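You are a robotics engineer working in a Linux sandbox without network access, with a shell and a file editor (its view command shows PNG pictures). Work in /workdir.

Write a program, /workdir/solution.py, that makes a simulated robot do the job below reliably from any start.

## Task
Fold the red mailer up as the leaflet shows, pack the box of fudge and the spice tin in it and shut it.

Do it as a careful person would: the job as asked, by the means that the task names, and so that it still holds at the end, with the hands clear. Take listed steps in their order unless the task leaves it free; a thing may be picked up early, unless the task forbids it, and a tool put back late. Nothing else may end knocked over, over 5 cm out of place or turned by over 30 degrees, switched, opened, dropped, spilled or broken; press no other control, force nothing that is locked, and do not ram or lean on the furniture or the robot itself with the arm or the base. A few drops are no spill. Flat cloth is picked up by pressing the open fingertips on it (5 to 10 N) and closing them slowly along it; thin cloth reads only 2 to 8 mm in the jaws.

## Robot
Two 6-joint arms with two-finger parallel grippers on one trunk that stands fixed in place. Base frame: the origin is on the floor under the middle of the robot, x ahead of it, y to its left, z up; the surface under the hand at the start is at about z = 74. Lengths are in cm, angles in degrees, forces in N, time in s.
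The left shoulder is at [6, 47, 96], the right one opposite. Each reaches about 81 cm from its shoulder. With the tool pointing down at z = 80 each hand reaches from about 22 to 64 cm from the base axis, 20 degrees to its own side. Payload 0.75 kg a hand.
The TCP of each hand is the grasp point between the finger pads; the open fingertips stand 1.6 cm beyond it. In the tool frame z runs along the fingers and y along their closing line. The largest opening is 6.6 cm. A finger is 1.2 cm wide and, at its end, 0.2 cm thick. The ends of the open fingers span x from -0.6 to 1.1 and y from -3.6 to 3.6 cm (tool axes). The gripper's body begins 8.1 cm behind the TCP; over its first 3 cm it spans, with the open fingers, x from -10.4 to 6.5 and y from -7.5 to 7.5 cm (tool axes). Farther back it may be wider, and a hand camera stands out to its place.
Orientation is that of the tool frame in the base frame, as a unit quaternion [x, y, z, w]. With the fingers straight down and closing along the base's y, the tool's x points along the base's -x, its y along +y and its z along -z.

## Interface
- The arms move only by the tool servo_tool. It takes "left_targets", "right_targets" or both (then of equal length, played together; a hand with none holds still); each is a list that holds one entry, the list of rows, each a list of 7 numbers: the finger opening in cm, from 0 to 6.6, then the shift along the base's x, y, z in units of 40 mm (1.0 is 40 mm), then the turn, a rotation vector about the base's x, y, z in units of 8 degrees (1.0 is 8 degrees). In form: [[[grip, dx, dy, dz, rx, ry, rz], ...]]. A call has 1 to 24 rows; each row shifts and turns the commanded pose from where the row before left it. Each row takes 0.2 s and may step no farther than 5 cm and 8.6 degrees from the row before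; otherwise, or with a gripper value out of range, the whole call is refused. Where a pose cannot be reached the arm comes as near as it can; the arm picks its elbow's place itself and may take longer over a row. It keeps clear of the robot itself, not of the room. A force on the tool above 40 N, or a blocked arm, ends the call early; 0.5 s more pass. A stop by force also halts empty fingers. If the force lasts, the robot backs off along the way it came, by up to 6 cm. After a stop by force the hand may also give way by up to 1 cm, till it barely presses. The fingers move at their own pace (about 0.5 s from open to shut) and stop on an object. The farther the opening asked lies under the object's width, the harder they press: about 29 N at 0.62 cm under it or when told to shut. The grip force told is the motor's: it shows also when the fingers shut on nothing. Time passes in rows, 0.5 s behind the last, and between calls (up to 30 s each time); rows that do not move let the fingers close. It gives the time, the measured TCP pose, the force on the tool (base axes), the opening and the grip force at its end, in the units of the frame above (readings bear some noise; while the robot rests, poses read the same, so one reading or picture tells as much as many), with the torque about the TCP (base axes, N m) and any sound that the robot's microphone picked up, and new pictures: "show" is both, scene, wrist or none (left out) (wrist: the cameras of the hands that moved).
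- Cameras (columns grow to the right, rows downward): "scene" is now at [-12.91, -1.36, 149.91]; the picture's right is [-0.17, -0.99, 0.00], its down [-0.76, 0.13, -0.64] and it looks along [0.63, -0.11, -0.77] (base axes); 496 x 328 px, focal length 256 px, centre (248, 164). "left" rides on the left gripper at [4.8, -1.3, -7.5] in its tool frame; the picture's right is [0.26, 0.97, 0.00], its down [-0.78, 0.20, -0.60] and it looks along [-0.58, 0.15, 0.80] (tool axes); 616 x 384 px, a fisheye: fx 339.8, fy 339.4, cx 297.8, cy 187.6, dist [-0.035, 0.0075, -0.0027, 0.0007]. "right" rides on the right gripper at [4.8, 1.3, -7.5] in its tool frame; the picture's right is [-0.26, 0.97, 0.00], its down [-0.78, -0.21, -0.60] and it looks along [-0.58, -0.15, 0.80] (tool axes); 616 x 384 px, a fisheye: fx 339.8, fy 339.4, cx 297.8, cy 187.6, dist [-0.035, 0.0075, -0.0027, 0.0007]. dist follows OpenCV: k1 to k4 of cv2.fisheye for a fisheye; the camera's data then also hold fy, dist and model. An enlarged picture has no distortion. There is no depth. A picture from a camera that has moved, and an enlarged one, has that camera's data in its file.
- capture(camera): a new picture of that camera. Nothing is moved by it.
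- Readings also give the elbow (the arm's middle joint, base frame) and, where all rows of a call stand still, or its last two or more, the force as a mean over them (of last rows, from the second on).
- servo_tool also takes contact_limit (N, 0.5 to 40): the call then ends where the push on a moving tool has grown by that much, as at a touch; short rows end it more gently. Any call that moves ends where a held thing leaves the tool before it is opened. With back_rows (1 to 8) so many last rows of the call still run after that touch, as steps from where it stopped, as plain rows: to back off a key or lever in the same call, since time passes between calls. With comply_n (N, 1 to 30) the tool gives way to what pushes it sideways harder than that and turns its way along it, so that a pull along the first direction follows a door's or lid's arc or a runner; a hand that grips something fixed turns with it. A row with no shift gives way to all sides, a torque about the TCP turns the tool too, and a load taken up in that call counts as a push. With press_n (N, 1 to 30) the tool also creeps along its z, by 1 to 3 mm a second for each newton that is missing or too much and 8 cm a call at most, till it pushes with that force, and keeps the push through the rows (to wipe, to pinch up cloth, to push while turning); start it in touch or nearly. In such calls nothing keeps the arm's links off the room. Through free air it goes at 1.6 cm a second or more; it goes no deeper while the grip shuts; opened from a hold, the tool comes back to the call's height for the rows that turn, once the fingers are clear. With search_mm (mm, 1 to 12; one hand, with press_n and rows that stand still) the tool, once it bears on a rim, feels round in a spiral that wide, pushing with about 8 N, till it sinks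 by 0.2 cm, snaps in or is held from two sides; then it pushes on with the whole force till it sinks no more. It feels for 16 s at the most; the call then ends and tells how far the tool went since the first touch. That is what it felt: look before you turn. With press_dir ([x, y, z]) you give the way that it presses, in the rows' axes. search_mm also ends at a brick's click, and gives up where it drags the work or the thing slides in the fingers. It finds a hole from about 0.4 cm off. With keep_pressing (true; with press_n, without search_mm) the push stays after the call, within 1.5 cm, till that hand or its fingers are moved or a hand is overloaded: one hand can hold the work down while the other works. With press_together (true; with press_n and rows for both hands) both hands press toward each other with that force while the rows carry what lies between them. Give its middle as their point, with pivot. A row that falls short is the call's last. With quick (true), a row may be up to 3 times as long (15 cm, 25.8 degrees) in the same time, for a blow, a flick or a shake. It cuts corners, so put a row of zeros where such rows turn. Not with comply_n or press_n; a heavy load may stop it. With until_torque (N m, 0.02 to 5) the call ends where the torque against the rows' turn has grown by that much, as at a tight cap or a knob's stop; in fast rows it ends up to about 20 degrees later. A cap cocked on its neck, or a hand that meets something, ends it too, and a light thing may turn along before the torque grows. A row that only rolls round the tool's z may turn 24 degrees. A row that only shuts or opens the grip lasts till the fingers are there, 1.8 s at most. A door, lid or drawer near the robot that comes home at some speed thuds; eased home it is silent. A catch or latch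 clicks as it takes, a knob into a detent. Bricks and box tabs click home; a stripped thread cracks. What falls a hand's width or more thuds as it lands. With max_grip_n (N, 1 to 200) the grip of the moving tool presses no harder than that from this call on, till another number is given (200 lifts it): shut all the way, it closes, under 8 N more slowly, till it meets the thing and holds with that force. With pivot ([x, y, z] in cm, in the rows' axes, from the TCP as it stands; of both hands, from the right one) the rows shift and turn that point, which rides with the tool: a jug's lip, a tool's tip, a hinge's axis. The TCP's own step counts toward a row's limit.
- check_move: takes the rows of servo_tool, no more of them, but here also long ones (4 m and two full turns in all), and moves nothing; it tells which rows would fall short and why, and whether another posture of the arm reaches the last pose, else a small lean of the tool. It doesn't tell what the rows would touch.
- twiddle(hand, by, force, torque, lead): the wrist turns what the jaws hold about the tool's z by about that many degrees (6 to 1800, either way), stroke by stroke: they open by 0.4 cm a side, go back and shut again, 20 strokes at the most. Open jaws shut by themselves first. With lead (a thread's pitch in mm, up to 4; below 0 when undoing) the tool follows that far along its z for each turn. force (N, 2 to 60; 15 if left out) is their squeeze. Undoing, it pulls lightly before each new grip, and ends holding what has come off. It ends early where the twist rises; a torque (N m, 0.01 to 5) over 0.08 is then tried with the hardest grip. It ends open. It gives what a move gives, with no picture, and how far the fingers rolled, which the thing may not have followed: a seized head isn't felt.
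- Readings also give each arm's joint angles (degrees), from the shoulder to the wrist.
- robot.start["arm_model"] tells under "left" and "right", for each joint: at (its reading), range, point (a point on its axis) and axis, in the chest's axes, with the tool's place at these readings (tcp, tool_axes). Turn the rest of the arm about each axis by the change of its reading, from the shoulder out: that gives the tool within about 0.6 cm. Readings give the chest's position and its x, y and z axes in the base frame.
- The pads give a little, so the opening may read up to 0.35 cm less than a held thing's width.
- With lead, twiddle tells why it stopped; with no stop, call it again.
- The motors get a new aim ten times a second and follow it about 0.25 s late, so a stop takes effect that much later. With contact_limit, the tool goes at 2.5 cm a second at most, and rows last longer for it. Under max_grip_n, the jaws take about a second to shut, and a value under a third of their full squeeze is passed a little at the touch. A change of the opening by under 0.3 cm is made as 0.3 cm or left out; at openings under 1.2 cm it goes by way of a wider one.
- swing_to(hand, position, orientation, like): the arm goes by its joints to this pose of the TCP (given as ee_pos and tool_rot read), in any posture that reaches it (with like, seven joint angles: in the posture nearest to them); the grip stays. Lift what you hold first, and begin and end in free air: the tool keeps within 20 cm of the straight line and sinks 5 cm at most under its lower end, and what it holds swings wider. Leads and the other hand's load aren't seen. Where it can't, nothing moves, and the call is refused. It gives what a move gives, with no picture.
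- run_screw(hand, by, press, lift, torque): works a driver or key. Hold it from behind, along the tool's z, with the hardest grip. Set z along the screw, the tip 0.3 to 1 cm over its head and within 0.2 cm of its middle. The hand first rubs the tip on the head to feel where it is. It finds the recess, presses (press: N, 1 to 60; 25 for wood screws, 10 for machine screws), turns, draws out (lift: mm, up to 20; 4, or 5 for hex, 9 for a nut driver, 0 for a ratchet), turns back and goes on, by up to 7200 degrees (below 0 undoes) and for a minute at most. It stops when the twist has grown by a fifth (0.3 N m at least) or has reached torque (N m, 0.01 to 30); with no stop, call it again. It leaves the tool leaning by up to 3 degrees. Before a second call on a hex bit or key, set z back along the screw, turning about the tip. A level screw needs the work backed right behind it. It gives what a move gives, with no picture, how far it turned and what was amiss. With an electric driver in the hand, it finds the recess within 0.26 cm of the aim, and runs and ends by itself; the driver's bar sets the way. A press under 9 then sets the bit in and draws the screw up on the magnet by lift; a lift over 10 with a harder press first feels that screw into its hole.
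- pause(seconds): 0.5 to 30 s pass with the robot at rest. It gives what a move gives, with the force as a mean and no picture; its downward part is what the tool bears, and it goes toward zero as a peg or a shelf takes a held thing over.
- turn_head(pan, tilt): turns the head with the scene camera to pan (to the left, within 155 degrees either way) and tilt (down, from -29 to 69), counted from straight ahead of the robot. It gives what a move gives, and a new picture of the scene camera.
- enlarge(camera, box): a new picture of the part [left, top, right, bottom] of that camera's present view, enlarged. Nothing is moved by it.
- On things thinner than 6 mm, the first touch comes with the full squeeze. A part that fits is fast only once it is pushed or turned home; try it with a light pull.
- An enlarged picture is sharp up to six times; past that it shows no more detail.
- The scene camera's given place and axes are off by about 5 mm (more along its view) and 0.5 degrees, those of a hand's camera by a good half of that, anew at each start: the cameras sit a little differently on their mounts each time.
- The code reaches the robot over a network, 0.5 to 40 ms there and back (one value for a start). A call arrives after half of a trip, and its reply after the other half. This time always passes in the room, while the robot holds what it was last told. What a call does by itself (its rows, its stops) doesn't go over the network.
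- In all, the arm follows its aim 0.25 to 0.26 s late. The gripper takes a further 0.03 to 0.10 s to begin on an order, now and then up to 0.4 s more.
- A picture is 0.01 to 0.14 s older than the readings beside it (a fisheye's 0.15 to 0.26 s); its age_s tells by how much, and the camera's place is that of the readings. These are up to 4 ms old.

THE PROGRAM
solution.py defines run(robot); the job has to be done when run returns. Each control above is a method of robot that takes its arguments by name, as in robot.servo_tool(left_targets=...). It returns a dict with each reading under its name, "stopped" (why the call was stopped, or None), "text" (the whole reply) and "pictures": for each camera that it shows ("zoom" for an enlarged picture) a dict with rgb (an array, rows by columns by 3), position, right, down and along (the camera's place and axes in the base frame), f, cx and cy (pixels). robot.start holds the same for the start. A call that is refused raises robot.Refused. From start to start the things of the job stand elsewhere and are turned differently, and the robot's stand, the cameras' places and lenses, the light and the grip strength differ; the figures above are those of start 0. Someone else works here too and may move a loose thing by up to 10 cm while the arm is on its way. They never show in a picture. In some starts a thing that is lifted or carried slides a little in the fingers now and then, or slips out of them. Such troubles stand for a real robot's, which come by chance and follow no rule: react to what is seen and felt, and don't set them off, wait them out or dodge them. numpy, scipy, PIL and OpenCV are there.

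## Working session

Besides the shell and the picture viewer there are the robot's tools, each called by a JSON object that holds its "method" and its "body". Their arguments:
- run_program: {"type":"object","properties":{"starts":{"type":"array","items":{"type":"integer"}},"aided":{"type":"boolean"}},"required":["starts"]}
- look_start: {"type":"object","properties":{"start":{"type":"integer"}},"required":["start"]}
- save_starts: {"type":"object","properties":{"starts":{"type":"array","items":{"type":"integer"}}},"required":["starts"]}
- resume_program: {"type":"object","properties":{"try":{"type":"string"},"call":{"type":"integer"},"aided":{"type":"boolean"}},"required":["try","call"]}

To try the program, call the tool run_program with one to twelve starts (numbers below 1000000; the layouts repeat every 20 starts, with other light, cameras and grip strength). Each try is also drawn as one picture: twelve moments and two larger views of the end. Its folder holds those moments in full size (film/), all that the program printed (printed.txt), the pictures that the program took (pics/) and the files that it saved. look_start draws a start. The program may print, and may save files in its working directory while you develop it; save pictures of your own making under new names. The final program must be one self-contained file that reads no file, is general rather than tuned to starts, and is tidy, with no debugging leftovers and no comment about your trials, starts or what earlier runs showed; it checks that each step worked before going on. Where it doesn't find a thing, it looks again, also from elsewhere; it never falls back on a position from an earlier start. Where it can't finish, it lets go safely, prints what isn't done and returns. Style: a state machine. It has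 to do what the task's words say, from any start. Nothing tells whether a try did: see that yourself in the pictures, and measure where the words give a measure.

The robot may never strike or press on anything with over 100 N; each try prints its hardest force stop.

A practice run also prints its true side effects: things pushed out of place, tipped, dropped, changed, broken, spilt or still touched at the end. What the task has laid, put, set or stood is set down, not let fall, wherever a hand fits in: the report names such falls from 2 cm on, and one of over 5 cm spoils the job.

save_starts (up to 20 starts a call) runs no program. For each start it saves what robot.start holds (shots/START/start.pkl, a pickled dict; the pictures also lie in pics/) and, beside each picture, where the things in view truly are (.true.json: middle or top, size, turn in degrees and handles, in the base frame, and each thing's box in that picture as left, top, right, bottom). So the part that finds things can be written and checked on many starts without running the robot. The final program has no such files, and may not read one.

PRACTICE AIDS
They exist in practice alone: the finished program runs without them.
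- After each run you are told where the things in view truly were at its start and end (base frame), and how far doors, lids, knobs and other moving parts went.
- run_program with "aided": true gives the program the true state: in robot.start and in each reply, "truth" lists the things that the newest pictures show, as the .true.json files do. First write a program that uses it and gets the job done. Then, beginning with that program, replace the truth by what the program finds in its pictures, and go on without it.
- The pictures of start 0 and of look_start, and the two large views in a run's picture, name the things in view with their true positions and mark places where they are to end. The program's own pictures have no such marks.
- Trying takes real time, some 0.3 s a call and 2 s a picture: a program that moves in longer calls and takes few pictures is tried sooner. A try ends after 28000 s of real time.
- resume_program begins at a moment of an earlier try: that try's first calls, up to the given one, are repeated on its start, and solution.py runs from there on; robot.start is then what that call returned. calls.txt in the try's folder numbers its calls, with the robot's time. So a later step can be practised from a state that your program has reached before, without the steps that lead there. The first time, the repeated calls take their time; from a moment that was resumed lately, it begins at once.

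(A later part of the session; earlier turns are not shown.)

```bash
cd /workdir && cat src/i_fold.py
```

```text
# --------------------------------------------------------------------------
# Folding the walls
# --------------------------------------------------------------------------
class Folding(Moves):
    """Moves on the walls and their ears."""

    def edge_height(self, fold):
        return fold.length * sind(max(0.0, min(edge_angle(self.mailer, fold), 90.0)))

    def lift_edge(self, hand, fold, last, force):
        """Press a pad against a panel's edge and rise with it to an angle; says whether the edge came along."""
        m, arm, clear = self.mailer, self.rig[hand], self.edge_height(fold)
        first, inward = np.degrees(np.arcsin(clear / fold.length)), -m.axes @ [*fold.out, 0.0]
        contact = finger_at(m, fold, first, 0.0, min(1.2, clear - 0.3))
        self.rig.line(hand, moved(contact, 0.5 * UP - 0.9 * inward), moved(contact, 0.1 * UP - 0.7 * inward), step=0.5, free=True)
        if clear < 0.9:
            self.rig.press(hand, 3.0, -UP, rows=9)
        level = arm.pose[0][2]

        def drawn_in(height):
            return fold.length * cosd(first) - np.sqrt(fold.length**2 - min(clear + height, 0.95 * fold.length) ** 2)

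        shift = ((contact[0] - arm.pose[0]) @ inward + force / 8) * inward
        for _ in range(25):
            if not self.rig.nudge(hand, shift):
                break
            risen, felt = arm.pose[0][2] - level, -arm.force @ inward
            print(f"      risen {risen:.2f} ahead {(arm.pose[0] - contact[0]) @ inward - drawn_in(risen):.2f} F {f1(arm.force,0)}")  # dev
            if (arm.pose[0] - contact[0]) @ inward > drawn_in(risen) + 1.5 + min(1.2, clear):
                break
            if clear + risen > fold.length * sind(last) - 0.2:
                self.note("lifted")
                return True
            step = (0.5 if risen < 1.5 else 0.8) * (felt > 0.8 * force - 1)
            follow = drawn_in(risen + step) - drawn_in(risen)
            shift = step * UP + (follow + np.clip((force - felt) / 12, -0.3, 0.5)) * inward
        self.note("slipped")
        return False

    def let_edge_go(self, hand, fold):
        arm, out = self.rig[hand], self.mailer.axes @ [*fold.out, 0.0]
        self.rig.line(hand, moved(arm.pose, ((finger_at(self.mailer, fold, 0, 1.6)[0] - arm.pose[0]) @ out) * out), step=0.8, free=True)

    @contextmanager
    def below(self, hand, fold):
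        """After a trouble, a hand below a panel slides out sideways, so that it does not lift the mailer as it rises."""
        try:
            yield
        except Trouble:
            self.let_edge_go(hand, fold)
            raise

    def pry(self, hand, fold):
        """Bend a flat panel up just enough for a pad to get below its edge."""
        for attempt in range(7):
            if self.rig[hand].tips[2] > TABLE + 6:
                self.come_down({hand: finger_at(self.mailer, fold, 0.0, 0.8)}, above=1.5)
            elif attempt:
                self.rig.line(hand, moved(finger_at(self.mailer, fold, 0.0, 1.0), 1.5 * UP), step=1.5, free=True)
            self.look(hand, loose={fold.name: 8} if self.mailer.angles[fold.name] else {})
            if self.edge_height(fold) > 0.9:
                return
            lifted = self.lift_edge(hand, fold, 40, fold.force)
            self.let_edge_go(hand, fold)
            self.expect({fold.name: 15.0 if lifted else 5.0})
            if lifted:
                return
        raise Trouble(f"could not lift the edge of the panel '{fold.name}'")

    def get_under(self, hand, fold, angle):
        """Raise a pried panel on a pad."""
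        for _ in range(4):
            ready = finger_at(self.mailer, fold, edge_angle(self.mailer, fold), 1.0)
            self.rig.line(hand, moved(ready, 0.5 * UP), step=1.5, free=True)
            self.look(hand, loose={fold.name: 8})
            pried = self.edge_height(fold) > 0.9
            lifted = self.lift_edge(hand, fold, angle, 4.5 if pried else fold.force)
            if lifted and pried:
                return
            self.let_edge_go(hand, fold)
            self.expect({fold.name: max(self.mailer.angles[fold.name], 18.0 if lifted else 5.0)})
        raise Trouble(f"could not get under the panel '{fold.name}'")

    def crease(self, hand, fold, angle, seconds):
        """Fold a pried panel well over, hold it there so that the crease sets, and let it come back."""
        self.get_under(hand, fold, 48)
        m, rest = self.mailer, 0.6 * (angle - 13)
        depth = min(1.3, fold.length * sind(55) - (self.rig[hand].pose[0] - finger_at(m, fold, 0)[0])[2])
        back = [(a, 0.0) for a in np.arange(angle - 10, rest, -14)] + [(rest, 0.6), (rest, 1.2)]
        with self.below(hand, fold):
            self.rig.follow({hand: [finger_at(m, fold, a, 0.0, np.interp(a, [55, 80], [max(0.6, depth), 1.3]))
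                                    for a in (*range(57, int(angle) - 3, 6), angle)]}, settle=2)
            self.rig.call("pause", seconds=seconds)
            self.note("creased")
            self.rig.follow({hand: [finger_at(m, fold, a, gap, 1.3) for a, gap in back]}, free=True)
        self.rise(hand)
        self.expect({fold.name: rest + 4})

    def pinch_front_wall(self, side):
        hand, (ready, *pinch) = HAND_OF[side], front_pinch(self.mailer, side)
        self.come_down({hand: ready}, above=0.0)
        self.rig.line(hand, *pinch, step=0.5, settle=4, max_grip_n=200)
        self.note("wall pinched")
        self.check_pinch(hand, "the front wall", 1)
        self.expect({"front": FRONT_REST})

    def fold_front_ear(self, side):
        """Sweep a front ear round with one finger, pinch it to the wall for a moment and let it come back upright."""
        hand, sweep = HAND_OF[side], ear_sweep(self.mailer, side)
        self.come_down({hand: sweep[0]}, above=0.0)
        self.rig.follow({hand: through(sweep[:-1], 0.7)})
        self.rig.line(hand, sweep[-1], step=0.5, settle=1, max_grip_n=200)
        self.note("ear pinched")
        self.check_pinch(hand, "the front ear", 2)
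        self.rig.line(hand, *sweep[-2:3:-1], step=1.0, free=True)
        self.rise(hand)
        self.expect({"front ear " + side: 94.0})
        self.note("ear left")

    def release_front_wall(self, side):
        hand = HAND_OF[side]
        self.rig.line(hand, *front_pinch(self.mailer, side)[1::-1], step=0.7, free=True)
        self.rise(hand)

    def pinch_back_ears(self, pinches):
        """pinches: for each side, the spot and the hand's lean."""
        poses = {HAND_OF[side]: back_ear_pinch(self.mailer, side, *pinch) for side, pinch in pinches.items()}
        self.come_down({hand: moved(pose, -0.6 * MIRROR[hand] * self.mailer.axes[:, 0], 3.2) for hand, pose in poses.items()}, above=0.0, height=84.0)
        self.rig.follow({hand: through([self.rig[hand].target, pose], 0.2) for hand, pose in poses.items()}, settle=3, max_grip_n=200)
        self.note("ears pinched")
        for side in pinches:
            self.check_pinch(HAND_OF[side], "the back ear", 1)
            self.expect({"back ear " + side: 90.0})

    def turn_back_wall(self, hands, goal, within, limit):
        """Turn the back wall up by pinched ears until it is seen at an angle; the table keeps the base from turning along."""
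        m, turned = self.mailer, 0.0
        poses = {hand: self.rig[hand].target for hand in hands}
        for _ in range(4):
            lack = goal - self.mailer.angles["back"]
            if abs(lack) < within:
                return
            step = min(lack, limit - turned)
            angles = turned + np.linspace(0, step, 2 + int(abs(step) / 3))[1:]
            self.rig.follow({hand: [round_back_crease(m, pose, angle) for angle in angles] for hand, pose in poses.items()}, settle=1)
            turned += step
            self.expect({"back": goal - 1})
            self.note("back wall")
            self.look(loose={"back": 6})
        if abs(goal - self.mailer.angles["back"]) > 3 * within:
            raise Trouble("could not raise the back wall")

    def clamp_ears(self):
        """From astride them, clamp the right ears: that holds the mailer and its back wall."""
        m, arm = self.mailer, self.rig["right"]
        self.push_down("right", 3)
        self.rig.line("right", moved(arm.pose, 0.8 * UP), astride(m, "R", 1.2, 1.2), astride(m, "R", 0.8, 1.2), step=0.4, free=True)
        self.clamp("right")
        self.check_pinch("right", "the ears", 1)
        self.expect({"back ear R": 90.0, "front ear R": 90.0})

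    def raise_side(self, side):
        """Bend a side up against the ears and fold the strip at its top over, so that both creases set."""
        hand, fold = HAND_OF[side], SIDE_WALLS[side]
        self.pry(hand, fold)
        self.get_under(hand, fold, 40)
        m = self.mailer
        steps = ((78, 7, 26, 1.5), (68, 4, 19, 1.5), (66, 4, 18, 3.3), (66, 4, 18, 5.1), (78, 5, 19, 5.1), (90, 7, 22, 5.1))
        back = ((88, 88, 24, 0), (82, 76, 20, 0), (76, 66, 18, 0), (70, 58, 16, 0), (62, 52, 15, 0), (54, 50, 14, 0), (48, 48, 13, 0.8))
        with self.below(hand, fold):
            self.rig.follow({hand: [side_push(m, side, a, 10, 35, np.interp(a, [3, 45], [1.0, 1.5])) for a in np.arange(3, 88, 3)]})
            self.note("upright")
            self.rig.line(hand, *[side_push(m, side, *step, 0.0, WIDE) for step in steps], step=0.5)
            self.note("raised")
            self.rig.follow({hand: [side_push(m, side, 92, top, 34, 5.1, -0.15, WIDE) for top in np.arange(12, 103, 5)]})
            self.rig.call("pause", seconds=5)
            self.note("top folded")
            self.rig.follow({hand: [side_push(m, side, *angles, 5.1, gap, WIDE) for *angles, gap in back]}, free=True)
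        self.rise(hand, height=90.0)
        self.expect({"outer " + side: 88.0, "top " + side: 45.0, "inner " + side: 18.0, "front ear " + side: 93.0, "back ear " + side: 93.0})
        self.note("side raised")

    def roll_side(self, side):
        """Push a creased side upright and roll its inner wall over the ears."""
        m, hand = self.mailer, HAND_OF[side]
        self.come_down({hand: side_roll(m, side, 50, 50, 15, 3.0, 18, OPEN, 2.5)}, above=0.0, height=88.0)
        self.rig.line(hand, *[side_roll(m, side, *angles, 3.0, 18, OPEN, 0.3) for angles in ((50, 50, 15), (65, 54, 18), (78, 58, 21), (91, 62, 23))], step=0.5)
        steps = ((70, 25, 3.0, 18), (86, 32, 3.3, 16), (93, 41, 4.0, 12), (95, 50, 5.2, 6))
        self.rig.line(hand, *[side_roll(m, side, 91, *step) for step in steps], side_foot(m, side, 4.2), step=0.4)
        self.note("down")
        self.touch(hand, wedged=True)
        for opening in (2.6, 1.8, 1.2):
            self.rig.line(hand, side_foot(m, side, opening), step=0.1)
        self.note("rolled")

    def seat_wall(self, side, heard):
        """Drag a rolled inner wall down between the pads till its tabs click; heard counts the clicks before the roll.

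        A wall that stays thick has its tabs caught on the base short of their slots, and is squeezed at its foot.
        """
        hand = HAND_OF[side]
        rig, arm = self.rig, self.rig[hand]
        for squeeze, height in ((9, 2.4), (12, 2.4), (12, 2.8), (16, 3.4), (7, 3.4), (12, 2.4), (12, 3.8), (16, 4.2), (16, 4.2)):
            if rig.clicks > heard:
                break
            loose = arm.width + 0.5
            rig.line(hand, moved(arm.pose, 0, loose), moved(arm.pose, (TABLE + height - arm.tips[2]) * UP, loose), step=0.4)
            rig.follow({hand: [moved(arm.target, 0, SHUT)]}, settle=6, max_grip_n=squeeze)
            self.note("squeezed")
            if arm.width > 1.12:
                rig.line(hand, moved(arm.pose, 0, arm.width + 0.5), side_foot(self.mailer, side, arm.width + 0.5), step=0.4)
                rig.follow({hand: [moved(side_foot(self.mailer, side, 1.0), 0, SHUT)]}, settle=8, max_grip_n=200)
                self.note("foot squeezed")
            else:
                rig.line(hand, moved(arm.target, (height - 0.4) * (0.2 * toward_shoulder(hand, arm.tips) - UP)), step=0.3)
                self.note("dragged")
        if rig.clicks == heard:
            raise Trouble(f"the tabs of the {hand} wall did not click")
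        self.expect({f"{name} {side}": 90.0 for name in ("outer", "top", "inner", "front ear", "back ear")} | {"front": 89.0, "back": 89.0})
```

```bash
cd /workdir && cat src/f_poses.py
```

```text
# --------------------------------------------------------------------------
# Hand poses on the mailer m; level vectors and spots are in its own axes
# --------------------------------------------------------------------------
HAND_OF = {"L": "left", "R": "right"}
OTHER = {"left": "right", "right": "left", "L": "R", "R": "L"}

Fold = namedtuple("Fold", "name hinge out length camera lean opening force")
FRONT_WALL = Fold("front", (3.5, -5.4), (0, -1), 6.5, (-1, 0), (8, -9), OPEN, 12.5)
FRONT_EDGE = FRONT_WALL._replace(lean=(1, -11))
BACK_EARS = {side: Fold("back ear " + side, (s * 8.48, 7.2), (s, 0), 4.97, (0, -1), (13 * s, 0), 3.2, 8) for side, s in SIDES.items()}
SIDE_WALLS = {side: Fold("inner " + side, (s * 15.33, -0.5), (s, 0), 6.95, (0, 1), (9 * s, -3), 4.6, 10) for side, s in SIDES.items()}

Pin = namedtuple("Pin", "hand spot lean roll")
FRONT_PINS = Pin("left", (2.5, 3.3), (-20, 20), 270), Pin("left", (-4.0, 3.3), (-20, 20), 270)
EAR_PINS = {"R": Pin("left", (-4.0, 2.0), (-18, 0), 345), "L": Pin("right", (4.0, 2.0), (18, 0), 195)}

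FRONT_CREASE, EAR_CREASE, FRONT_REST, BACK_HALFWAY, FLAP_ANGLE = 149.0, 162.0, 86.0, 37.0, 114.0
WIDE = 5.9
FIRST_PINCHES = {"L": ((1.8, 3.2), 18), "R": ((1.8, 3.2), 5)}
SECOND_PINCH = (3.2, 3.1), 30

WING_SWEEP = ((4.5, -2.8, 1.5), (4.5, -0.8, 2.0), (4.4, 1.0, 3.6), (3.8, 2.5, 5.4), (2.5, 3.7, 6.2), (0.8, 4.2, 6.2),
              (-1.0, 3.6, 5.6), (-2.4, 2.3, 3.8), (-2.9, 1.2, 2.0), (-2.9, 0.3, SHUT))
WING_LEAVING = ((-2.9, 1.2, 2.0), (-2.4, 2.2, 3.6), (-1.4, 3.1, 5.0), (0.2, 3.6, 5.0), (1.8, 3.3, 5.0), (7.0, 3.0, 5.0))
EAR_SWEEP = ((4.0, -2.1, SHUT), (4.0, -0.4, 1.2), (3.9, 0.8, 2.2), (3.2, 2.2, 3.6), (1.8, 3.3, 4.7), (0.2, 3.6, 5.0),
             (-1.4, 3.1, 4.5), (-2.4, 2.2, 3.5), (-2.9, 1.2, 2.0), (-2.9, 0.3, SHUT))
FLAP_SWEEP = ((4.8, -2.8, 1.5), (4.8, -0.8, 2.0), (4.8, 1.4, 4.0), (4.5, 3.3, 6.0), (3.4, 4.7, OPEN), (1.8, 5.1, OPEN), (0.0, 4.8, 6.2))
FLAP_SPOT, TUCKED = 0.5, 67

PAD = TIP - [0.0, 0.0, 0.65]
PITCH = 13.0
PACKED = {FUDGE: (-3.3, 0.45, 9.0), TIN: (3.5, 0.4, -9.0)}


def toward_shoulder(hand, point):
    return unit((SHOULDER[hand] - point) * [1, 1, 0])


def frame(m, lean, closing, camera):
    return hand_frame(*(m.axes @ [*vector, 0.0] for vector in (lean, closing, camera)))


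def carried(pose, m, place):
    """A pose that rides with the mailer from m to another place."""
    turn = place.axes @ m.axes.T
    return place.at(0, 0) + turn @ (pose[0] - m.at(0, 0)), turn @ pose[1], pose[2]


def pinning(m, pin):
    """Shut fingertips on the base."""
    return tips_at(m.at(*pin.spot, CARD), frame(m, pin.lean, (-sind(pin.roll), cosd(pin.roll)), (cosd(pin.roll), sind(pin.roll))))


def finger_at(m, fold, angle, gap=0.0, depth=0.0):
    """The outer finger bears on a panel that stands at an angle.

    The fingertip reaches past the panel's edge by depth; gap keeps the pad away from the panel.
    """
    out, R = m.axes @ [*fold.out, 0.0], frame(m, fold.lean, fold.out, fold.camera)
    along, face = out * cosd(angle) + UP * sind(angle), out * sind(angle) - UP * cosd(angle)
    point = m.at(*fold.hinge, CARD / 2) + fold.length * along + CARD / 2 * face
    if angle < 90 - np.dot(fold.lean, fold.out):
        point = point + depth * R[:, 2] + gap * out
    else:
        point = point - depth * along + gap * face
    return tips_at(point, R, fold.opening, out)


def edge_angle(m, fold):
    """How steeply the line from a crease to the free edge beyond it rises."""
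    R, t = m.panel_poses()[fold.name]
    edge = R @ [*(np.array(fold.hinge) + fold.length * np.array(fold.out)), 0.0] + t - m.at(*fold.hinge, CARD / 2)
    return np.degrees(np.arctan2(edge[2], edge @ m.axes @ [*fold.out, 0.0]))


def sweep_round(crease, out, ahead, R, steps):
    """One finger sweeps a panel round its crease, from `out` through `ahead`, and pinches it flat."""
    return [tips_at(crease + a * out + b * ahead, R, opening, ahead) for a, b, opening in steps]


def ear_sweep(m, side, steps=EAR_SWEEP):
    """The sweep of a front ear, which ends pinched to the standing wall."""
    s, (U, V, _) = SIDES[side], m.axes.T
    up, inward = UP * sind(FRONT_REST) - V * cosd(FRONT_REST), V * sind(FRONT_REST) + UP * cosd(FRONT_REST)
    R = from_rotvec((90 - FRONT_REST) * U) @ frame(m, (s * 13, 0), (0, 1), (-s, 0))
    return sweep_round(m.at(s * 8.48, -5.4, CARD / 2) + 3.0 * up, s * U, inward, R, steps)


def front_pinch(m, side):
    """Open astride the front wall, nearly shut, and shut on it."""
    return ear_sweep(m, side, ((-2.9, 1.8, 3.3), (-2.9, 0.75, 1.5), (-2.9, 0.0, SHUT)))


def back_ear_pinch(m, side, spot, lean):
    """A spot of a back ear between the fingertips; spot counts up the wall and away from it."""
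    along, height = rot_z(m.angles["back"])[:2, :2] @ spot
    return tips_at(m.at(SIDES[side] * 8.48, 5.4 + along, CARD / 2 + height), frame(m, (0, lean), (1, 0), (0, -SIDES[side])))


def round_back_crease(m, pose, angle):
    hinge, turn = m.at(0, 5.4, CARD / 2), from_rotvec(angle * m.axes[:, 0])
    return hinge + turn @ (pose[0] - hinge), turn @ pose[1], pose[2]


def astride(m, side, height, opening, inward=0.0):
    """A finger on each side of the line where a side's ears stand."""
    return tips_at(m.at(SIDES[side] * (8.48 - inward), 1.5, height), frame(m, (0, -18), (1, 0), (0, 1)), opening)


def side_frame(m, side, lean, back=-9.0):
    return frame(m, (SIDES[side] * lean, back), (1, 0), (0, 1))


def side_point(m, side, outer, top, inner, reach, gap=0.0):
    """A point on the outside of a side's inner wall, `reach` from its crease."""
    total = outer + top + inner
    links = ((6.5, outer), (0.69, outer + top), (reach, total), (CARD / 2 + gap, total - 90))
    out, height = sum(length * np.array([cosd(angle), sind(angle)]) for length, angle in links)
    return m.at(SIDES[side] * (8.83 + out), -0.5, CARD / 2 + height)


def side_push(m, side, outer, top, inner, depth, gap=0.0, opening=4.6):
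    """The outer finger bears on a side's edge, or on its face once that is steep enough."""
    lean, out = np.interp(outer, [0, 60], [9, 16]), SIDES[side] * m.axes[:, 0]
    R = side_frame(m, side, lean, np.interp(outer, [0, 50], [-3, -9]))
    if outer + top + inner < 90 - lean:
        point = side_point(m, side, outer, top, inner, 6.26) + depth * R[:, 2] + gap * out
    else:
        point = side_point(m, side, outer, top, inner, 6.26 - depth, gap)
    return tips_at(point, R, opening, out)


def side_roll(m, side, outer, top, inner, reach, lean, opening=None, gap=0.0):
    """The inner finger bears on the inner wall; the other one stays on the outer wall unless an opening is given."""
    point, out = side_point(m, side, outer, top, inner, reach, gap), SIDES[side] * m.axes[:, 0]
    opening = opening or (m.at(SIDES[side] * 9.1, 0) - point) @ out / cosd(lean)
    return tips_at(point, side_frame(m, side, lean), opening, -out)


def side_foot(m, side, opening):
    """Astride a rolled side, the outer pad at its foot."""
    return tips_at(m.at(SIDES[side] * 9.05, -0.5, 0.75), side_frame(m, side, np.interp(opening, [1.8, 4.2], [2, 5])), opening, SIDES[side] * m.axes[:, 0])


def wall_pinch(m, side, height, opening):
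    """Astride a finished side wall."""
    return tips_at(m.at(SIDES[side] * 8.48, -0.5, height), side_frame(m, side, 0), opening)


def wall_top(m):
    """The fingertips on top of the right wall, clear of the lid's way."""
    return tips_at(m.at(8.65, -2.0, 6.8), frame(m, (33, 0), (1, 0), (0, 1)), 0.5)


def wing_sweep(m, side, steps):
    """The sweep of a wing, with the fingers coming nearly level from its side."""
    s, (R, t) = SIDES[side], m.panel_poses()["lid"]
    out, up, ahead = s * R[:, 0], R[:, 1], R[:, 2]
    tool = tool_frame(-out * sind(72) - up * cosd(72), ahead)
    return sweep_round(R @ [s * 7.75, 18.2, 0] + t, out, ahead, tool if tool[2, 0] < 0 else tool @ rot_z(180), steps)


def lid_frame(m, lean):
    """Tool axes for the left hand over the lid; lean is toward the back."""
    return from_rotvec(-lean * m.axes[:, 0]) @ frame(m, (-18, 0), (0, 1), (1, 0))


def flap_sweep(m):
    """A pose beside the flap, then the sweep."""
    R, t = m.panel_poses()["lid"]
    sweep = sweep_round(R @ [FLAP_SPOT, 22.38, 0] + t, R[:, 1], R[:, 2], lid_frame(m, 0), FLAP_SWEEP)
    return [moved(sweep[0], -9 * R[:, 0]), *sweep]


def wedge(m, lid, flap=FLAP_ANGLE, slack=0.0):
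    """One fingertip on the folded flap and the other on the back of the lid, or behind it by some slack."""
    poses = m.changed(angles={"lid": lid, "flap": flap}).panel_poses()
    front, ridge = (R @ [FLAP_SPOT, v, -CARD / 2] + t for (R, t), v in ((poses["flap"], 25.9), (poses["lid"], 22.38)))
    R, normal = lid_frame(m, -min(16.0, lid / 3)), poses["lid"][0][:, 2]
    return tips_at(front, R, min(OPEN, slack + abs((ridge - front) @ normal / (R[:, 1] @ normal))), -m.axes[:, 1])


def on_lid(m, lid, reach, lean, opening=OPEN):
    """The open hand with its rear fingertip on the lid."""
    R, t = m.changed(angles={"lid": lid}).panel_poses()["lid"]
    return tips_at(R @ [FLAP_SPOT, 11.9 + reach, -CARD / 2] + t, lid_frame(m, lean), opening, m.axes[:, 1])


def lid_front(m):
    return tips_at(m.at(0, -3.6, 6.8), lid_frame(m, 5))


def grasp_at(item, pitch, opening=OPEN):
    """The pads beside an item's middle; the fisheye is on its +x side and the hand leans the other way."""
    R = hand_frame(-pitch * item.R[:, 0], item.R[:, 1], item.R[:, 0])
    return item.p - R @ PAD, R, opening


def packed(m, goods, back=0.0):
    """An item just over its place in the box, tilted so that the hand leans away from the near wall."""
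    u, v, tilt = PACKED[goods]
    return Item(goods, m.at(u, v - back, CARD + goods.height / 2 + 0.4), m.axes @ rot_y(tilt) @ rot_z(90))
```

```bash
cd /workdir && cat src/l_job.py
```

```text
# --------------------------------------------------------------------------
# The job as a state machine
# --------------------------------------------------------------------------
ATTEMPTS = 6
STANDING = {"lid": 4, "back": 1.5}


class Job(Folding, Packing, Closing):
    """Each state starts and ends with the hands free, checks its own result and names the next state."""

    def __init__(self, rig):
        super().__init__(rig)
        self.keep_out = None

    def survey(self):
        """find the mailer and the goods"""
        for pan in (3, 28, -22):
            blank = find_mailer(self.eyes.turn_head(pan, 54), Mailer(35, 10, -90), 180)
            if blank:
                break
        else:
            raise Trouble("did not find the mailer")
        self.mailer = self.eyes.calibrate(blank, ASIDE)
        view = self.eyes.overview()
        self.room, self.items = Room(view, self.mailer), {}
        self.search([FUDGE, TIN])
        self.room = Room(view, self.mailer, self.items.values())
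        self.plan = Plan(self.rig, self.room)
        return self.clear_table

    def make_room(self):
        """Set aside the goods that lie where the card or the fingers will pass."""
        for _ in range(9):
            self.find_goods()
            in_the_way = [item for item in self.items.values() if self.keep_out(item.points).min() < 1.0]
            if not in_the_way:
                self.withdraw(*HANDS)
                return
            self.shift(min(in_the_way, key=lambda item: from_shoulder("left", item.p)), self.keep_out)
        raise Trouble("could not make room for the mailer")

    def clear_table(self):
        """set the goods aside"""
        before, self.keep_out = self.mailer, Distances(self.plan.swept(self.mailer))
        self.make_room()
        self.look(slack=1.5)
        return self.front_wall if apart(before, self.mailer) < 2.0 else self.clear_table

    def front_wall(self):
        """fold the front wall up"""
        self.make_room()
        self.bring("front wall")
        self.pin(FRONT_PINS[0])
        self.pry("right", FRONT_EDGE)
        self.let_go("left")
        self.look(slack=1.2, loose={"front": 8})
        self.pin(FRONT_PINS[1])
        self.crease("right", FRONT_WALL, FRONT_CREASE, 30)
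        self.expect({"front ear L": -12.0, "front ear R": -12.0})
        self.let_go("left")
        self.withdraw("left")
        self.look(slack=1.2, loose={"front": 12, "front ear L": 5, "front ear R": 5})
        if self.mailer.angles["front"] < 60:
            raise Trouble("the front wall did not stay up")
        self.expect({"front": FRONT_REST})
        return self.front_ears

    def front_ears(self):
        """fold the front ears in"""
        if not self.rig["right"].can_reach(front_pinch(self.mailer, "R")):
            self.bring("left front ear")
        self.pinch_front_wall("R")
        self.carry(["right"], "left front ear")
        self.look(slack=1.2)
        self.fold_front_ear("L")
        self.look(loose={"front ear L": 10})
        self.pinch_front_wall("L")
        self.release_front_wall("R")
        self.carry(["left"], "right front ear")
        self.look(slack=1.2)
        self.fold_front_ear("R")
        self.carry(["left"], "back ears")
        self.release_front_wall("L")
        self.withdraw(*HANDS)
        self.look(slack=1.2, loose={"front ear L": 5, "front ear R": 10})
        if min(self.mailer.angles["front ear " + side] for side in SIDES) < 75:
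            raise Trouble("a front ear did not stay in")
        return self.back_ears

    def back_ears(self):
        """fold the back ears in"""
        self.make_room()
        for side, hand in reversed(HAND_OF.items()):
            fold = BACK_EARS[side]
            if self.mailer.angles[fold.name] < 75:
                self.bring("back ears")
                self.pin(EAR_PINS[side])
                self.pry(hand, fold)
                self.crease(hand, fold, EAR_CREASE, 3)
                self.let_go(OTHER[hand])
                self.withdraw(*HANDS)
                self.look(slack=1.2, loose={fold.name: 10})
                if self.mailer.angles[fold.name] < 75:
                    raise Trouble("a back ear did not stay in")
        return self.left_side

    def left_side(self):
        """fold the back wall and the left wall"""
        self.make_room()
        if self.mailer.angles["back"] < 25:
            self.bring("back ears")
            self.pinch_back_ears(FIRST_PINCHES)
            self.turn_back_wall(HANDS, BACK_HALFWAY, 8, BACK_HALFWAY + 1)
            self.carry(HANDS, "left side")
            self.let_go("left", 2.4)
            self.look(slack=1.2, loose={"back": 4})
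        else:
            self.look(slack=1.2, loose={"back": 20})
            self.bring("left side")
        self.pinch_back_ears({"L": SECOND_PINCH})
        self.let_go("right", 2.4)
        self.come_down({"right": astride(self.mailer, "R", CARD, 3.0, 0.4)}, above=0.5)
        self.push_down("right", 4)
        self.hold_down("right", 18)
        self.note("astride")
        self.turn_back_wall(["left"], 89, 1.3, 64)
        self.clamp_ears()
        self.let_go("left", 2.4, 88.0)
        self.expect({"back ear L": 93.0})
        heard = self.rig.clicks
        self.raise_side("L")
        self.roll_side("L")
        self.seat_wall("L", heard)
        self.let_go("right", 2.4)
        self.let_go("left", 2.4)
        self.withdraw(*HANDS)
        self.look(slack=1.5, loose=STANDING)
        return self.right_side

    def right_side(self):
        """fold the right wall"""
        self.make_room()
        self.bring("right side")
        self.come_down({"left": wall_pinch(self.mailer, "L", 0.8, 2.6)}, above=0.3, height=84.0)
        self.rig.line("left", wall_pinch(self.mailer, "L", 0.8, 1.5), step=0.3)
        self.clamp("left")
        self.check_pinch("left", "the left wall", 3)
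        heard = self.rig.clicks
        self.raise_side("R")
        self.roll_side("R")
        self.let_go("left", 2.4)
        self.seat_wall("R", heard)
        self.let_go("right", 2.4)
        self.withdraw(*HANDS)
        self.look(slack=1.5, loose=STANDING)
        return self.pack_goods

    def pack_goods(self):
        """pack the fudge and the tin"""
        for _ in range(14):
            self.packed |= {goods for goods in PACKED if goods not in {*self.items, *self.packed} and self.seen_in_box(goods)}
            if self.packed == set(PACKED):
                return self.shut_lid
            self.find_goods()
            item = next(self.items[goods] for goods in PACKED if goods in self.items)
            grasp = self.packing_grasp(item)
            if grasp is None:
                places = [self.mailer, *(self.box_for(hand) for hand in HANDS)]
                self.shift(item, Distances(grown(footprint([corners for m in places for corners in m.corners()]), 6.0)))
            elif self.box_for(grasp.hand) is not self.mailer:
                self.bring("pack " + grasp.hand)
            else:
                self.pack(grasp)
                self.withdraw(grasp.hand)
                self.look(slack=1.2, loose=STANDING)
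        raise Trouble("could not pack the goods")

    def shut_lid(self):
        """fold the wings and the flap in and shut the lid"""
        self.bring("lid")
        angles = self.mailer.angles
        self.expect({"back": 90.0, "lid": 0.0, "flap": min(angles["flap"], 55.0), "wing R": min(angles["wing R"], 100.0)})
        if angles["wing R"] < 80:
            self.hold_lid("L")
            self.look()
            self.fold_wing("R")
            self.leave_lid("L", (-2.8, 2.0, 4.0), (8.0, 2.0, 4.0))
        else:
            self.fold_wing("R")
        self.look()
        if angles["wing L"] < 80:
            self.fold_wing("L")
            self.leave_lid("L", *WING_LEAVING)
            self.look()
        self.fold_flap()
        self.leave_lid("R", *WING_LEAVING)
        self.look()
        self.hold_wall_top()
        self.lower_lid()
        self.let_go("right")
        self.withdraw("right")
        return self.press_home

    def press_home(self):
        """press the lid home"""
        self.look(slack=1.2)
        self.press_lid()
        self.withdraw(*HANDS)
        self.look(slack=1.2)
        self.see_lid()
        if self.mailer.angles["lid"] < 84:
            raise Trouble("the lid did not stay down")
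        return None

    def let_everything_go(self):
        """Put back what is carried, and take the hands away; one that holds the mailer goes last."""
        if self.load:
            self.put_back()
        for hand in sorted(HANDS, key=lambda hand: self.rig[hand].grip == SHUT):
            try:
                self.let_go(hand, min(OPEN, self.rig[hand].width + 1.6), 86.0)
            except Trouble:
                self.let_go(hand, OPEN, 86.0)
        if self.room:
            self.withdraw(*HANDS)

    def recover(self):
        """After a trouble: free the hands and see how things lie now."""
        try:
            self.let_everything_go()
            if self.room:
                self.look(slack=2.0, loose={name: 8 for name, angle in self.mailer.angles.items() if 0 < angle and abs(angle - 90) > 1.5})
        except Trouble as trouble:
            print(f"Trouble while letting go: {trouble}.")

    def run(self):
        state, failures = self.survey, 0
        while state:
            try:
                state, failures = state(), 0
            except Trouble as trouble:
                print(f"Trouble at '{state.__doc__}': {trouble}.")
                failures += 1
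                self.recover()
                if failures == ATTEMPTS:
                    print(f"Not done: {state.__doc__}, and all that follows.")
                    return
        print("The mailer is folded, packed and shut.")


def run(robot):
    Job(Rig(robot)).run()
```

```bash
cd /workdir && cat src/h_moves.py
```

```text
# --------------------------------------------------------------------------
# Getting the hands to the mailer, holding it and moving it about
# --------------------------------------------------------------------------
ASIDE = {hand: (np.array([27.0, -50.0 * s, 97.0]), tool_frame(-UP, [0, 1, 0]), OPEN) for hand, s in MIRROR.items()}


class Moves:
    """What both hands do at every stage."""

    def __init__(self, rig):
        self.rig, self.eyes = rig, Eyes(rig)
        self.mailer = self.room = self.plan = None

    def expect(self, angles):
        self.mailer = self.mailer.changed(angles=angles)

    def look(self, *hands, slack=0.8, loose=()):
        """Bring the mailer's place and its loose creases up to date; with little slack it must not have moved far."""
        before = self.mailer
        self.mailer = self.eyes.follow_mailer(before, hands, slack, dict(loose))
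        if slack < 1.0 and apart(before, self.mailer) > 4.0:
            raise Trouble("the mailer is not where it was")

    def rest_pose(self, hand):
        s = -MIRROR[hand]
        return np.array([31.0, 5.0 + 27.0 * s, 95.0]), hand_frame([0, 0, 0], [1, 0, 0], [0, -s, 0]), self.rig[hand].grip

    def rise(self, *hands, height=84.0, **options):
        """Up until the fingertips are at a height: straight, or slanting as little as the other hand and the arms' reach allow."""
        low = [self.rig[hand] for hand in hands if self.rig[hand].tips[2] < height - 0.5]
        for ahead, aside in ((0, 0), (0, 0.15), (0.2, 0.15), (0, 0.4), (0.4, 0.4), (0, 0.8)) if low else ():
            ways = {arm.hand: through([arm.pose, moved(arm.pose, (height - arm.tips[2]) * np.array([ahead, -aside * MIRROR[arm.hand], 1.0]))], 2.5) for arm in low}
            if not self.rig.hindrance(ways):
                self.rig.follow(ways, free=True, **options)
                return
        if low:
            raise Trouble("found no way up for the hands")

    def leeway(self, pose, other):
        """How far a hand keeps from the other hand, the robot's platform, the mailer and the things on the table."""
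        return min(hands_gap(pose, other), platform_gap(pose), self.mailer.clearance([pose]), self.room.gap(hand_cloud(pose)))

    def route(self, hand, goal, other=None, held=None):
        """A way through free air, straight by the joints or round by some roomy poses.

        held is a carried item in the tool's axes; it is kept low, but clear of the table.
        """
        arm, other = self.rig[hand], other or self.rig[OTHER[hand]].pose
        start, s, load, card = arm.target, MIRROR[hand], held and held.points, self.mailer.standing()
        floor = min((p + R @ TIP)[2] for p, R, _ in (start, goal)) - 0.5

        def aloft(pose):
            p, R, _ = pose
            return moved(pose, UP * max(0.0, floor - (p + R @ TIP)[2], TABLE + 2.3 - (p + load @ R.T)[:, 2].min() if held else 0.0))

        def leeway(pose):
            if not held:
                return self.leeway(pose, other)
            points = pose[0] + load @ pose[1].T
            return min(self.leeway(moved(pose, 0, held.goods.width), other), cdist(points, card).min(), self.room.gap(points))

        need = min(1.8, leeway(start) - 0.3, leeway(goal) - 0.3)
        shifts = [(0, 0, 0), (0, 0, 4), (0, 0, 8), (-1, -7 * s, 3), (-2, -14 * s, 6), (-7, 0, 4), (-14, 0, 6), (-4, 7 * s, 4)]
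        shifts += [(0, -4 * s, 0), (3, -8 * s, 0), (-4, -4 * s, 0)] if held else []
        poses = [moved(end, np.array(shift)) for end in (start, goal) for shift in shifts] + [self.rest_pose(hand)]
        last, rest = len(shifts), len(poses) - 1

        @lru_cache(maxsize=None)
        def leg(a, b):
            if a == b:
                return []
            if b == last or arm.can_reach([poses[b]]):
                way = [aloft(pose) for pose in arm.joint_way(poses[b], poses[a])]
                if all(leeway(pose) > need and joint_margin(arm.joints(*pose[:2])) > -2 for pose in way):
                    return way + way[-1:] * (b != last)
            return None

        def length(chain):
            return sum(np.linalg.norm((poses[a][0] - poses[b][0]) * [1, 1, 4 if held else 1]) + 2 * (a != b) for a, b in zip(chain, chain[1:]))

        for chain in sorted(((0, a, *middle, last + b, last) for a in range(last) for b in range(last) for middle in ((), (rest,))), key=length):
            if all(leg(a, b) is not None for a, b in zip(chain, chain[1:])):
                return [pose for a, b in zip(chain, chain[1:]) for pose in leg(a, b)]
        raise Trouble(f"found no free way for the {hand} hand")

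    def travel(self, goals):
        """Move hands through free air, together where their ways keep apart."""
        if len(goals) == 2:
            try:
                ways = {hand: self.route(hand, goals[hand], goals[OTHER[hand]]) for hand in HANDS}
            except Trouble:
                ways = None
            if ways and min(hands_gap(*[way[min(k, len(way) - 1)] for way in ways.values()]) for k in range(max(map(len, ways.values())))) > 2:
                self.rig.follow(ways, free=True)
                return
        for hand in sorted(goals, key=lambda hand: -hands_gap(goals[hand], self.rig[OTHER[hand]].pose)):
            self.rig.follow({hand: self.route(hand, goals[hand])}, free=True)

    def withdraw(self, *hands):
        self.rise(*hands)
        goals = {hand: self.rest_pose(hand) for hand in hands}
        self.travel({hand: goal for hand, goal in goals.items() if steps_between(self.rig[hand].pose, goal, 2.0, 8.0) > 1})

    def come_down(self, poses, above=0.7, height=83.0):
        """Bring hands from above to a little over some poses."""
        self.travel({hand: moved(pose, UP * max(above + 1, height - (pose[0] + pose[1] @ TIP)[2])) for hand, pose in poses.items()})
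        for gap, step in ((above + 1, 2.5), (above, 0.6)):
            self.rig.follow({hand: through([self.rig[hand].target, moved(pose, UP * gap)], step) for hand, pose in poses.items()}, free=True)

    def push_down(self, hand, force, **options):
        """Push straight down; the soft arm needs a command that slants toward its shoulder for that."""
        return self.rig.press(hand, force, unit(-UP + 0.3 * toward_shoulder(hand, self.rig[hand].tips)), **options)

    def hold_down(self, hand, force):
        """From a light touch, build up a push that lasts."""
        for _ in range(3):
            if not (self.push_down(hand, force / 2, rows=4) or self.push_down(hand, force, keep_pressing=True)):
                return
        raise Trouble(f"the {hand} hand could not hold the mailer down")

    def touch(self, hand, wedged=False):
        """Lower the fingertips onto flat card, and correct the hand's own height by that; wedged fingers may stop short."""
        arm = self.rig[hand]
        for _ in range(3):
            self.push_down(hand, 4)
            R = arm.pose[1]
            error = TABLE + CARD - (arm.tips[2] - 0.5 * abs(R[2, 0]) - (arm.width / 2 + 0.1) * abs(R[2, 1]))
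            print("   touch", hand, f1(error, 2))  # dev
            if error > -0.9 - wedged:
                arm.base[2] += np.clip(error, -0.5 if wedged else -0.9, 0.8)
                return
        raise Trouble(f"something is in the way of the {hand} fingertips")

    def open_fingers(self, hand, opening):
        """Open the fingers, and only then lift the limit on their squeeze."""
        pose = moved(self.rig[hand].target, 0, opening)
        self.rig.follow({hand: [pose]}, settle=2)
        self.rig.follow({hand: [pose]}, max_grip_n=200)

    def let_go(self, hand, opening=None, height=84.0):
        """Take the load off a hand, open it and lift it clear; one that points sideways first draws back."""
        arm = self.rig[hand]
        if arm.force[2] > 12:
            self.push_down(hand, 3)
        if opening is not None:
            self.open_fingers(hand, opening)
        backward = -arm.pose[1][:, 2]
        if backward[2] < 0.6:
            self.rig.line(hand, moved(arm.pose, 9 * backward), free=True)
        self.rise(hand, height=height)

    def pin(self, pin):
        """Hold the base down with shut fingertips."""
        self.come_down({pin.hand: pinning(self.mailer, pin)}, above=0.5)
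        self.touch(pin.hand)
        self.hold_down(pin.hand, 21)
        self.note("pinned")

    def clamp(self, hand):
        """Pinch what stands between the fingers, with their tips pressed on the base."""
        self.push_down(hand, 4)
        self.rig[hand].grip = SHUT
        self.push_down(hand, 5, rows=8, max_grip_n=200)
        self.hold_down(hand, 18)
        self.note("clamped")

    def check_pinch(self, hand, what, layers):
        if not layers * CARD - 0.2 < self.rig[hand].width < layers * CARD + 0.45:
            raise Trouble(f"the {hand} hand missed {what}")

    def carry(self, hands, stage):
        """Slide the mailer to a stage's place with the hands that pinch it."""
        m, goal = self.mailer, self.plan.places[stage]
        if apart(m, goal) < 0.6:
            return
        holds = [(hand, self.rig[hand].target) for hand in hands]
        places = self.plan.way(m, goal, holds)
        ways = {hand: [carried(pose, m, place) for place in places[1:]] for hand, pose in holds}
        for free in set(HANDS) - set(hands):
            if min(hands_gap(pose, self.rig[free].pose) for pose in ways[OTHER[free]]) < 1.5:
                self.withdraw(free)
        self.rig.follow(ways, settle=2)
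        self.mailer = places[-1]
        self.note("carried")

    def slide_ways(self, places):
        """A way for a fingertip of each hand on flat card, along as many of some places as the hands can follow."""
        m, options = places[0], {hand: [] for hand in HANDS}
        spots = [("base", 0, 0), ("lid", 0, 17), ("flap", 0, 25)] + [(f"{name} {side}", s * u, v) for side, s in SIDES.items()
                                                                     for name, u, v in (("outer", 12, 0), ("inner", 19, 0), ("wing", 10.5, 17.5))]
        panels = m.panel_poses()
        for name, *spot in spots + [("base", -5.5, 0.5), ("base", 5.5, 0.5)]:
            points = [place.at(*spot, CARD) for place in places]
            for hand in HANDS if panels[name][0][2, 2] > 0.998 else ():
                for lean, turn in ((0, 0), (15, 0), (30, 0), (42, 0), (0, 45), (15, 45), (30, 45)):
                    poses = [tips_at(point, hand_frame(lean * back, np.cross(UP, camera), camera))
                             for point in points for back in [toward_shoulder(hand, point)] for camera in [rot_z(-MIRROR[hand] * turn) @ back]]
                    count = next((k for k, (point, pose) in enumerate(zip(points, poses)) if self.room.past_edge(point) > -1.0
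                                  or self.room.gap(hand_cloud(pose)) < 1.5 or not self.rig[hand].can_reach([pose, moved(pose, 9 * UP)], 5)), len(poses))
                    if count > 2 and m.clearance([poses[0], poses[0]]) > 1.0:
                        options[hand].append((40.0 * count / len(poses) - 0.1 * lean - 0.02 * turn, spot, poses[:count]))
        pairs = sorted(((min(a[0], b[0]) + 0.6 * min(np.hypot(*np.subtract(a[1], b[1])), 32), a[2], b[2])
                        for a in options["left"] for b in options["right"]), key=lambda pair: -pair[0])
        for _, left, right in pairs:
            both = list(zip(left, right))
            if all(a[0][1] > b[0][1] and hands_gap(a, b) > 2.5 for a, b in both[::4] + both[-1:]):
                return {"left": left[:len(both)], "right": right[:len(both)]}
        raise Trouble("found no way to slide the blank")

    def slide(self, goal):
        """Slide the blank toward a place with a fingertip of each hand on it."""
        rig, ways = self.rig, self.slide_ways(self.plan.way(self.mailer, goal))
        self.come_down({hand: ways[hand][0] for hand in HANDS}, above=1.5)
        self.look()
        rig.follow({hand: through([rig[hand].target, moved(ways[hand][0], 0.5 * UP)], 0.6) for hand in HANDS}, free=True)
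        for hand in HANDS:
            self.touch(hand)
            self.push_down(hand, 9)
        before = np.array([rig[hand].tips for hand in HANDS])
        ways = {hand: [moved(pose, UP * (rig[hand].tips[2] - TABLE - CARD)) for pose in ways[hand][1:]] for hand in HANDS}
        for _ in range(4):
            rig.follow(ways, settle=1, press_n=9, press_dir=[0.0, 0.0, -1.0])
            self.note("sliding")
            if max(np.linalg.norm((ways[hand][-1][0] - rig[hand].pose[0])[:2]) for hand in HANDS) < 0.3:
                break
            ways = {hand: through([rig[hand].pose, ways[hand][-1]], 0.5) for hand in HANDS}
        after = np.array([rig[hand].tips for hand in HANDS])
        turn = wrap(np.degrees(np.angle(complex(*(after[0] - after[1])[:2]) / complex(*(before[0] - before[1])[:2]))))
        centre = after.mean(0) + rot_z(turn) @ (self.mailer.at(0, 0) - before.mean(0))
        self.mailer = Mailer(centre[0], centre[1], self.mailer.yaw + turn, self.mailer.angles)
        self.withdraw(*HANDS)

    def move_box(self, stage):
        """Take the box by a finished side wall and slide it to a stage's place."""
        m = self.mailer
        for side, hand in HAND_OF.items():
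            pose = wall_pinch(m, side, 4.0, 4.6)
            ends = [pose, carried(pose, m, self.plan.places[stage])]
            if m.angles["inner " + side] > 80 and self.rig[hand].can_reach(ends + [moved(end, 6 * UP) for end in ends]):
                self.come_down({hand: pose}, above=0.0, height=84.0)
                self.rig.follow({hand: [moved(pose, 0, SHUT)]}, settle=4, max_grip_n=200)
                self.check_pinch(hand, "the side wall", 3)
                self.look(slack=1.2)
                self.carry([hand], stage)
                self.let_go(hand, 3.0)
                self.withdraw(hand)
                return
        raise Trouble("cannot reach the box to move it")

    def bring(self, stage):
        """See to it that the mailer lies where a stage can be done."""
        for _ in range(12):
            if self.plan.suits(stage, self.mailer):
                return
            self.withdraw(*HANDS)
            if self.mailer.angles["inner L"] > 80:
                self.move_box(stage)
            else:
                self.slide(self.plan.places[stage])
            self.look(slack=1.5)
        raise Trouble("could not bring the mailer into reach")
```

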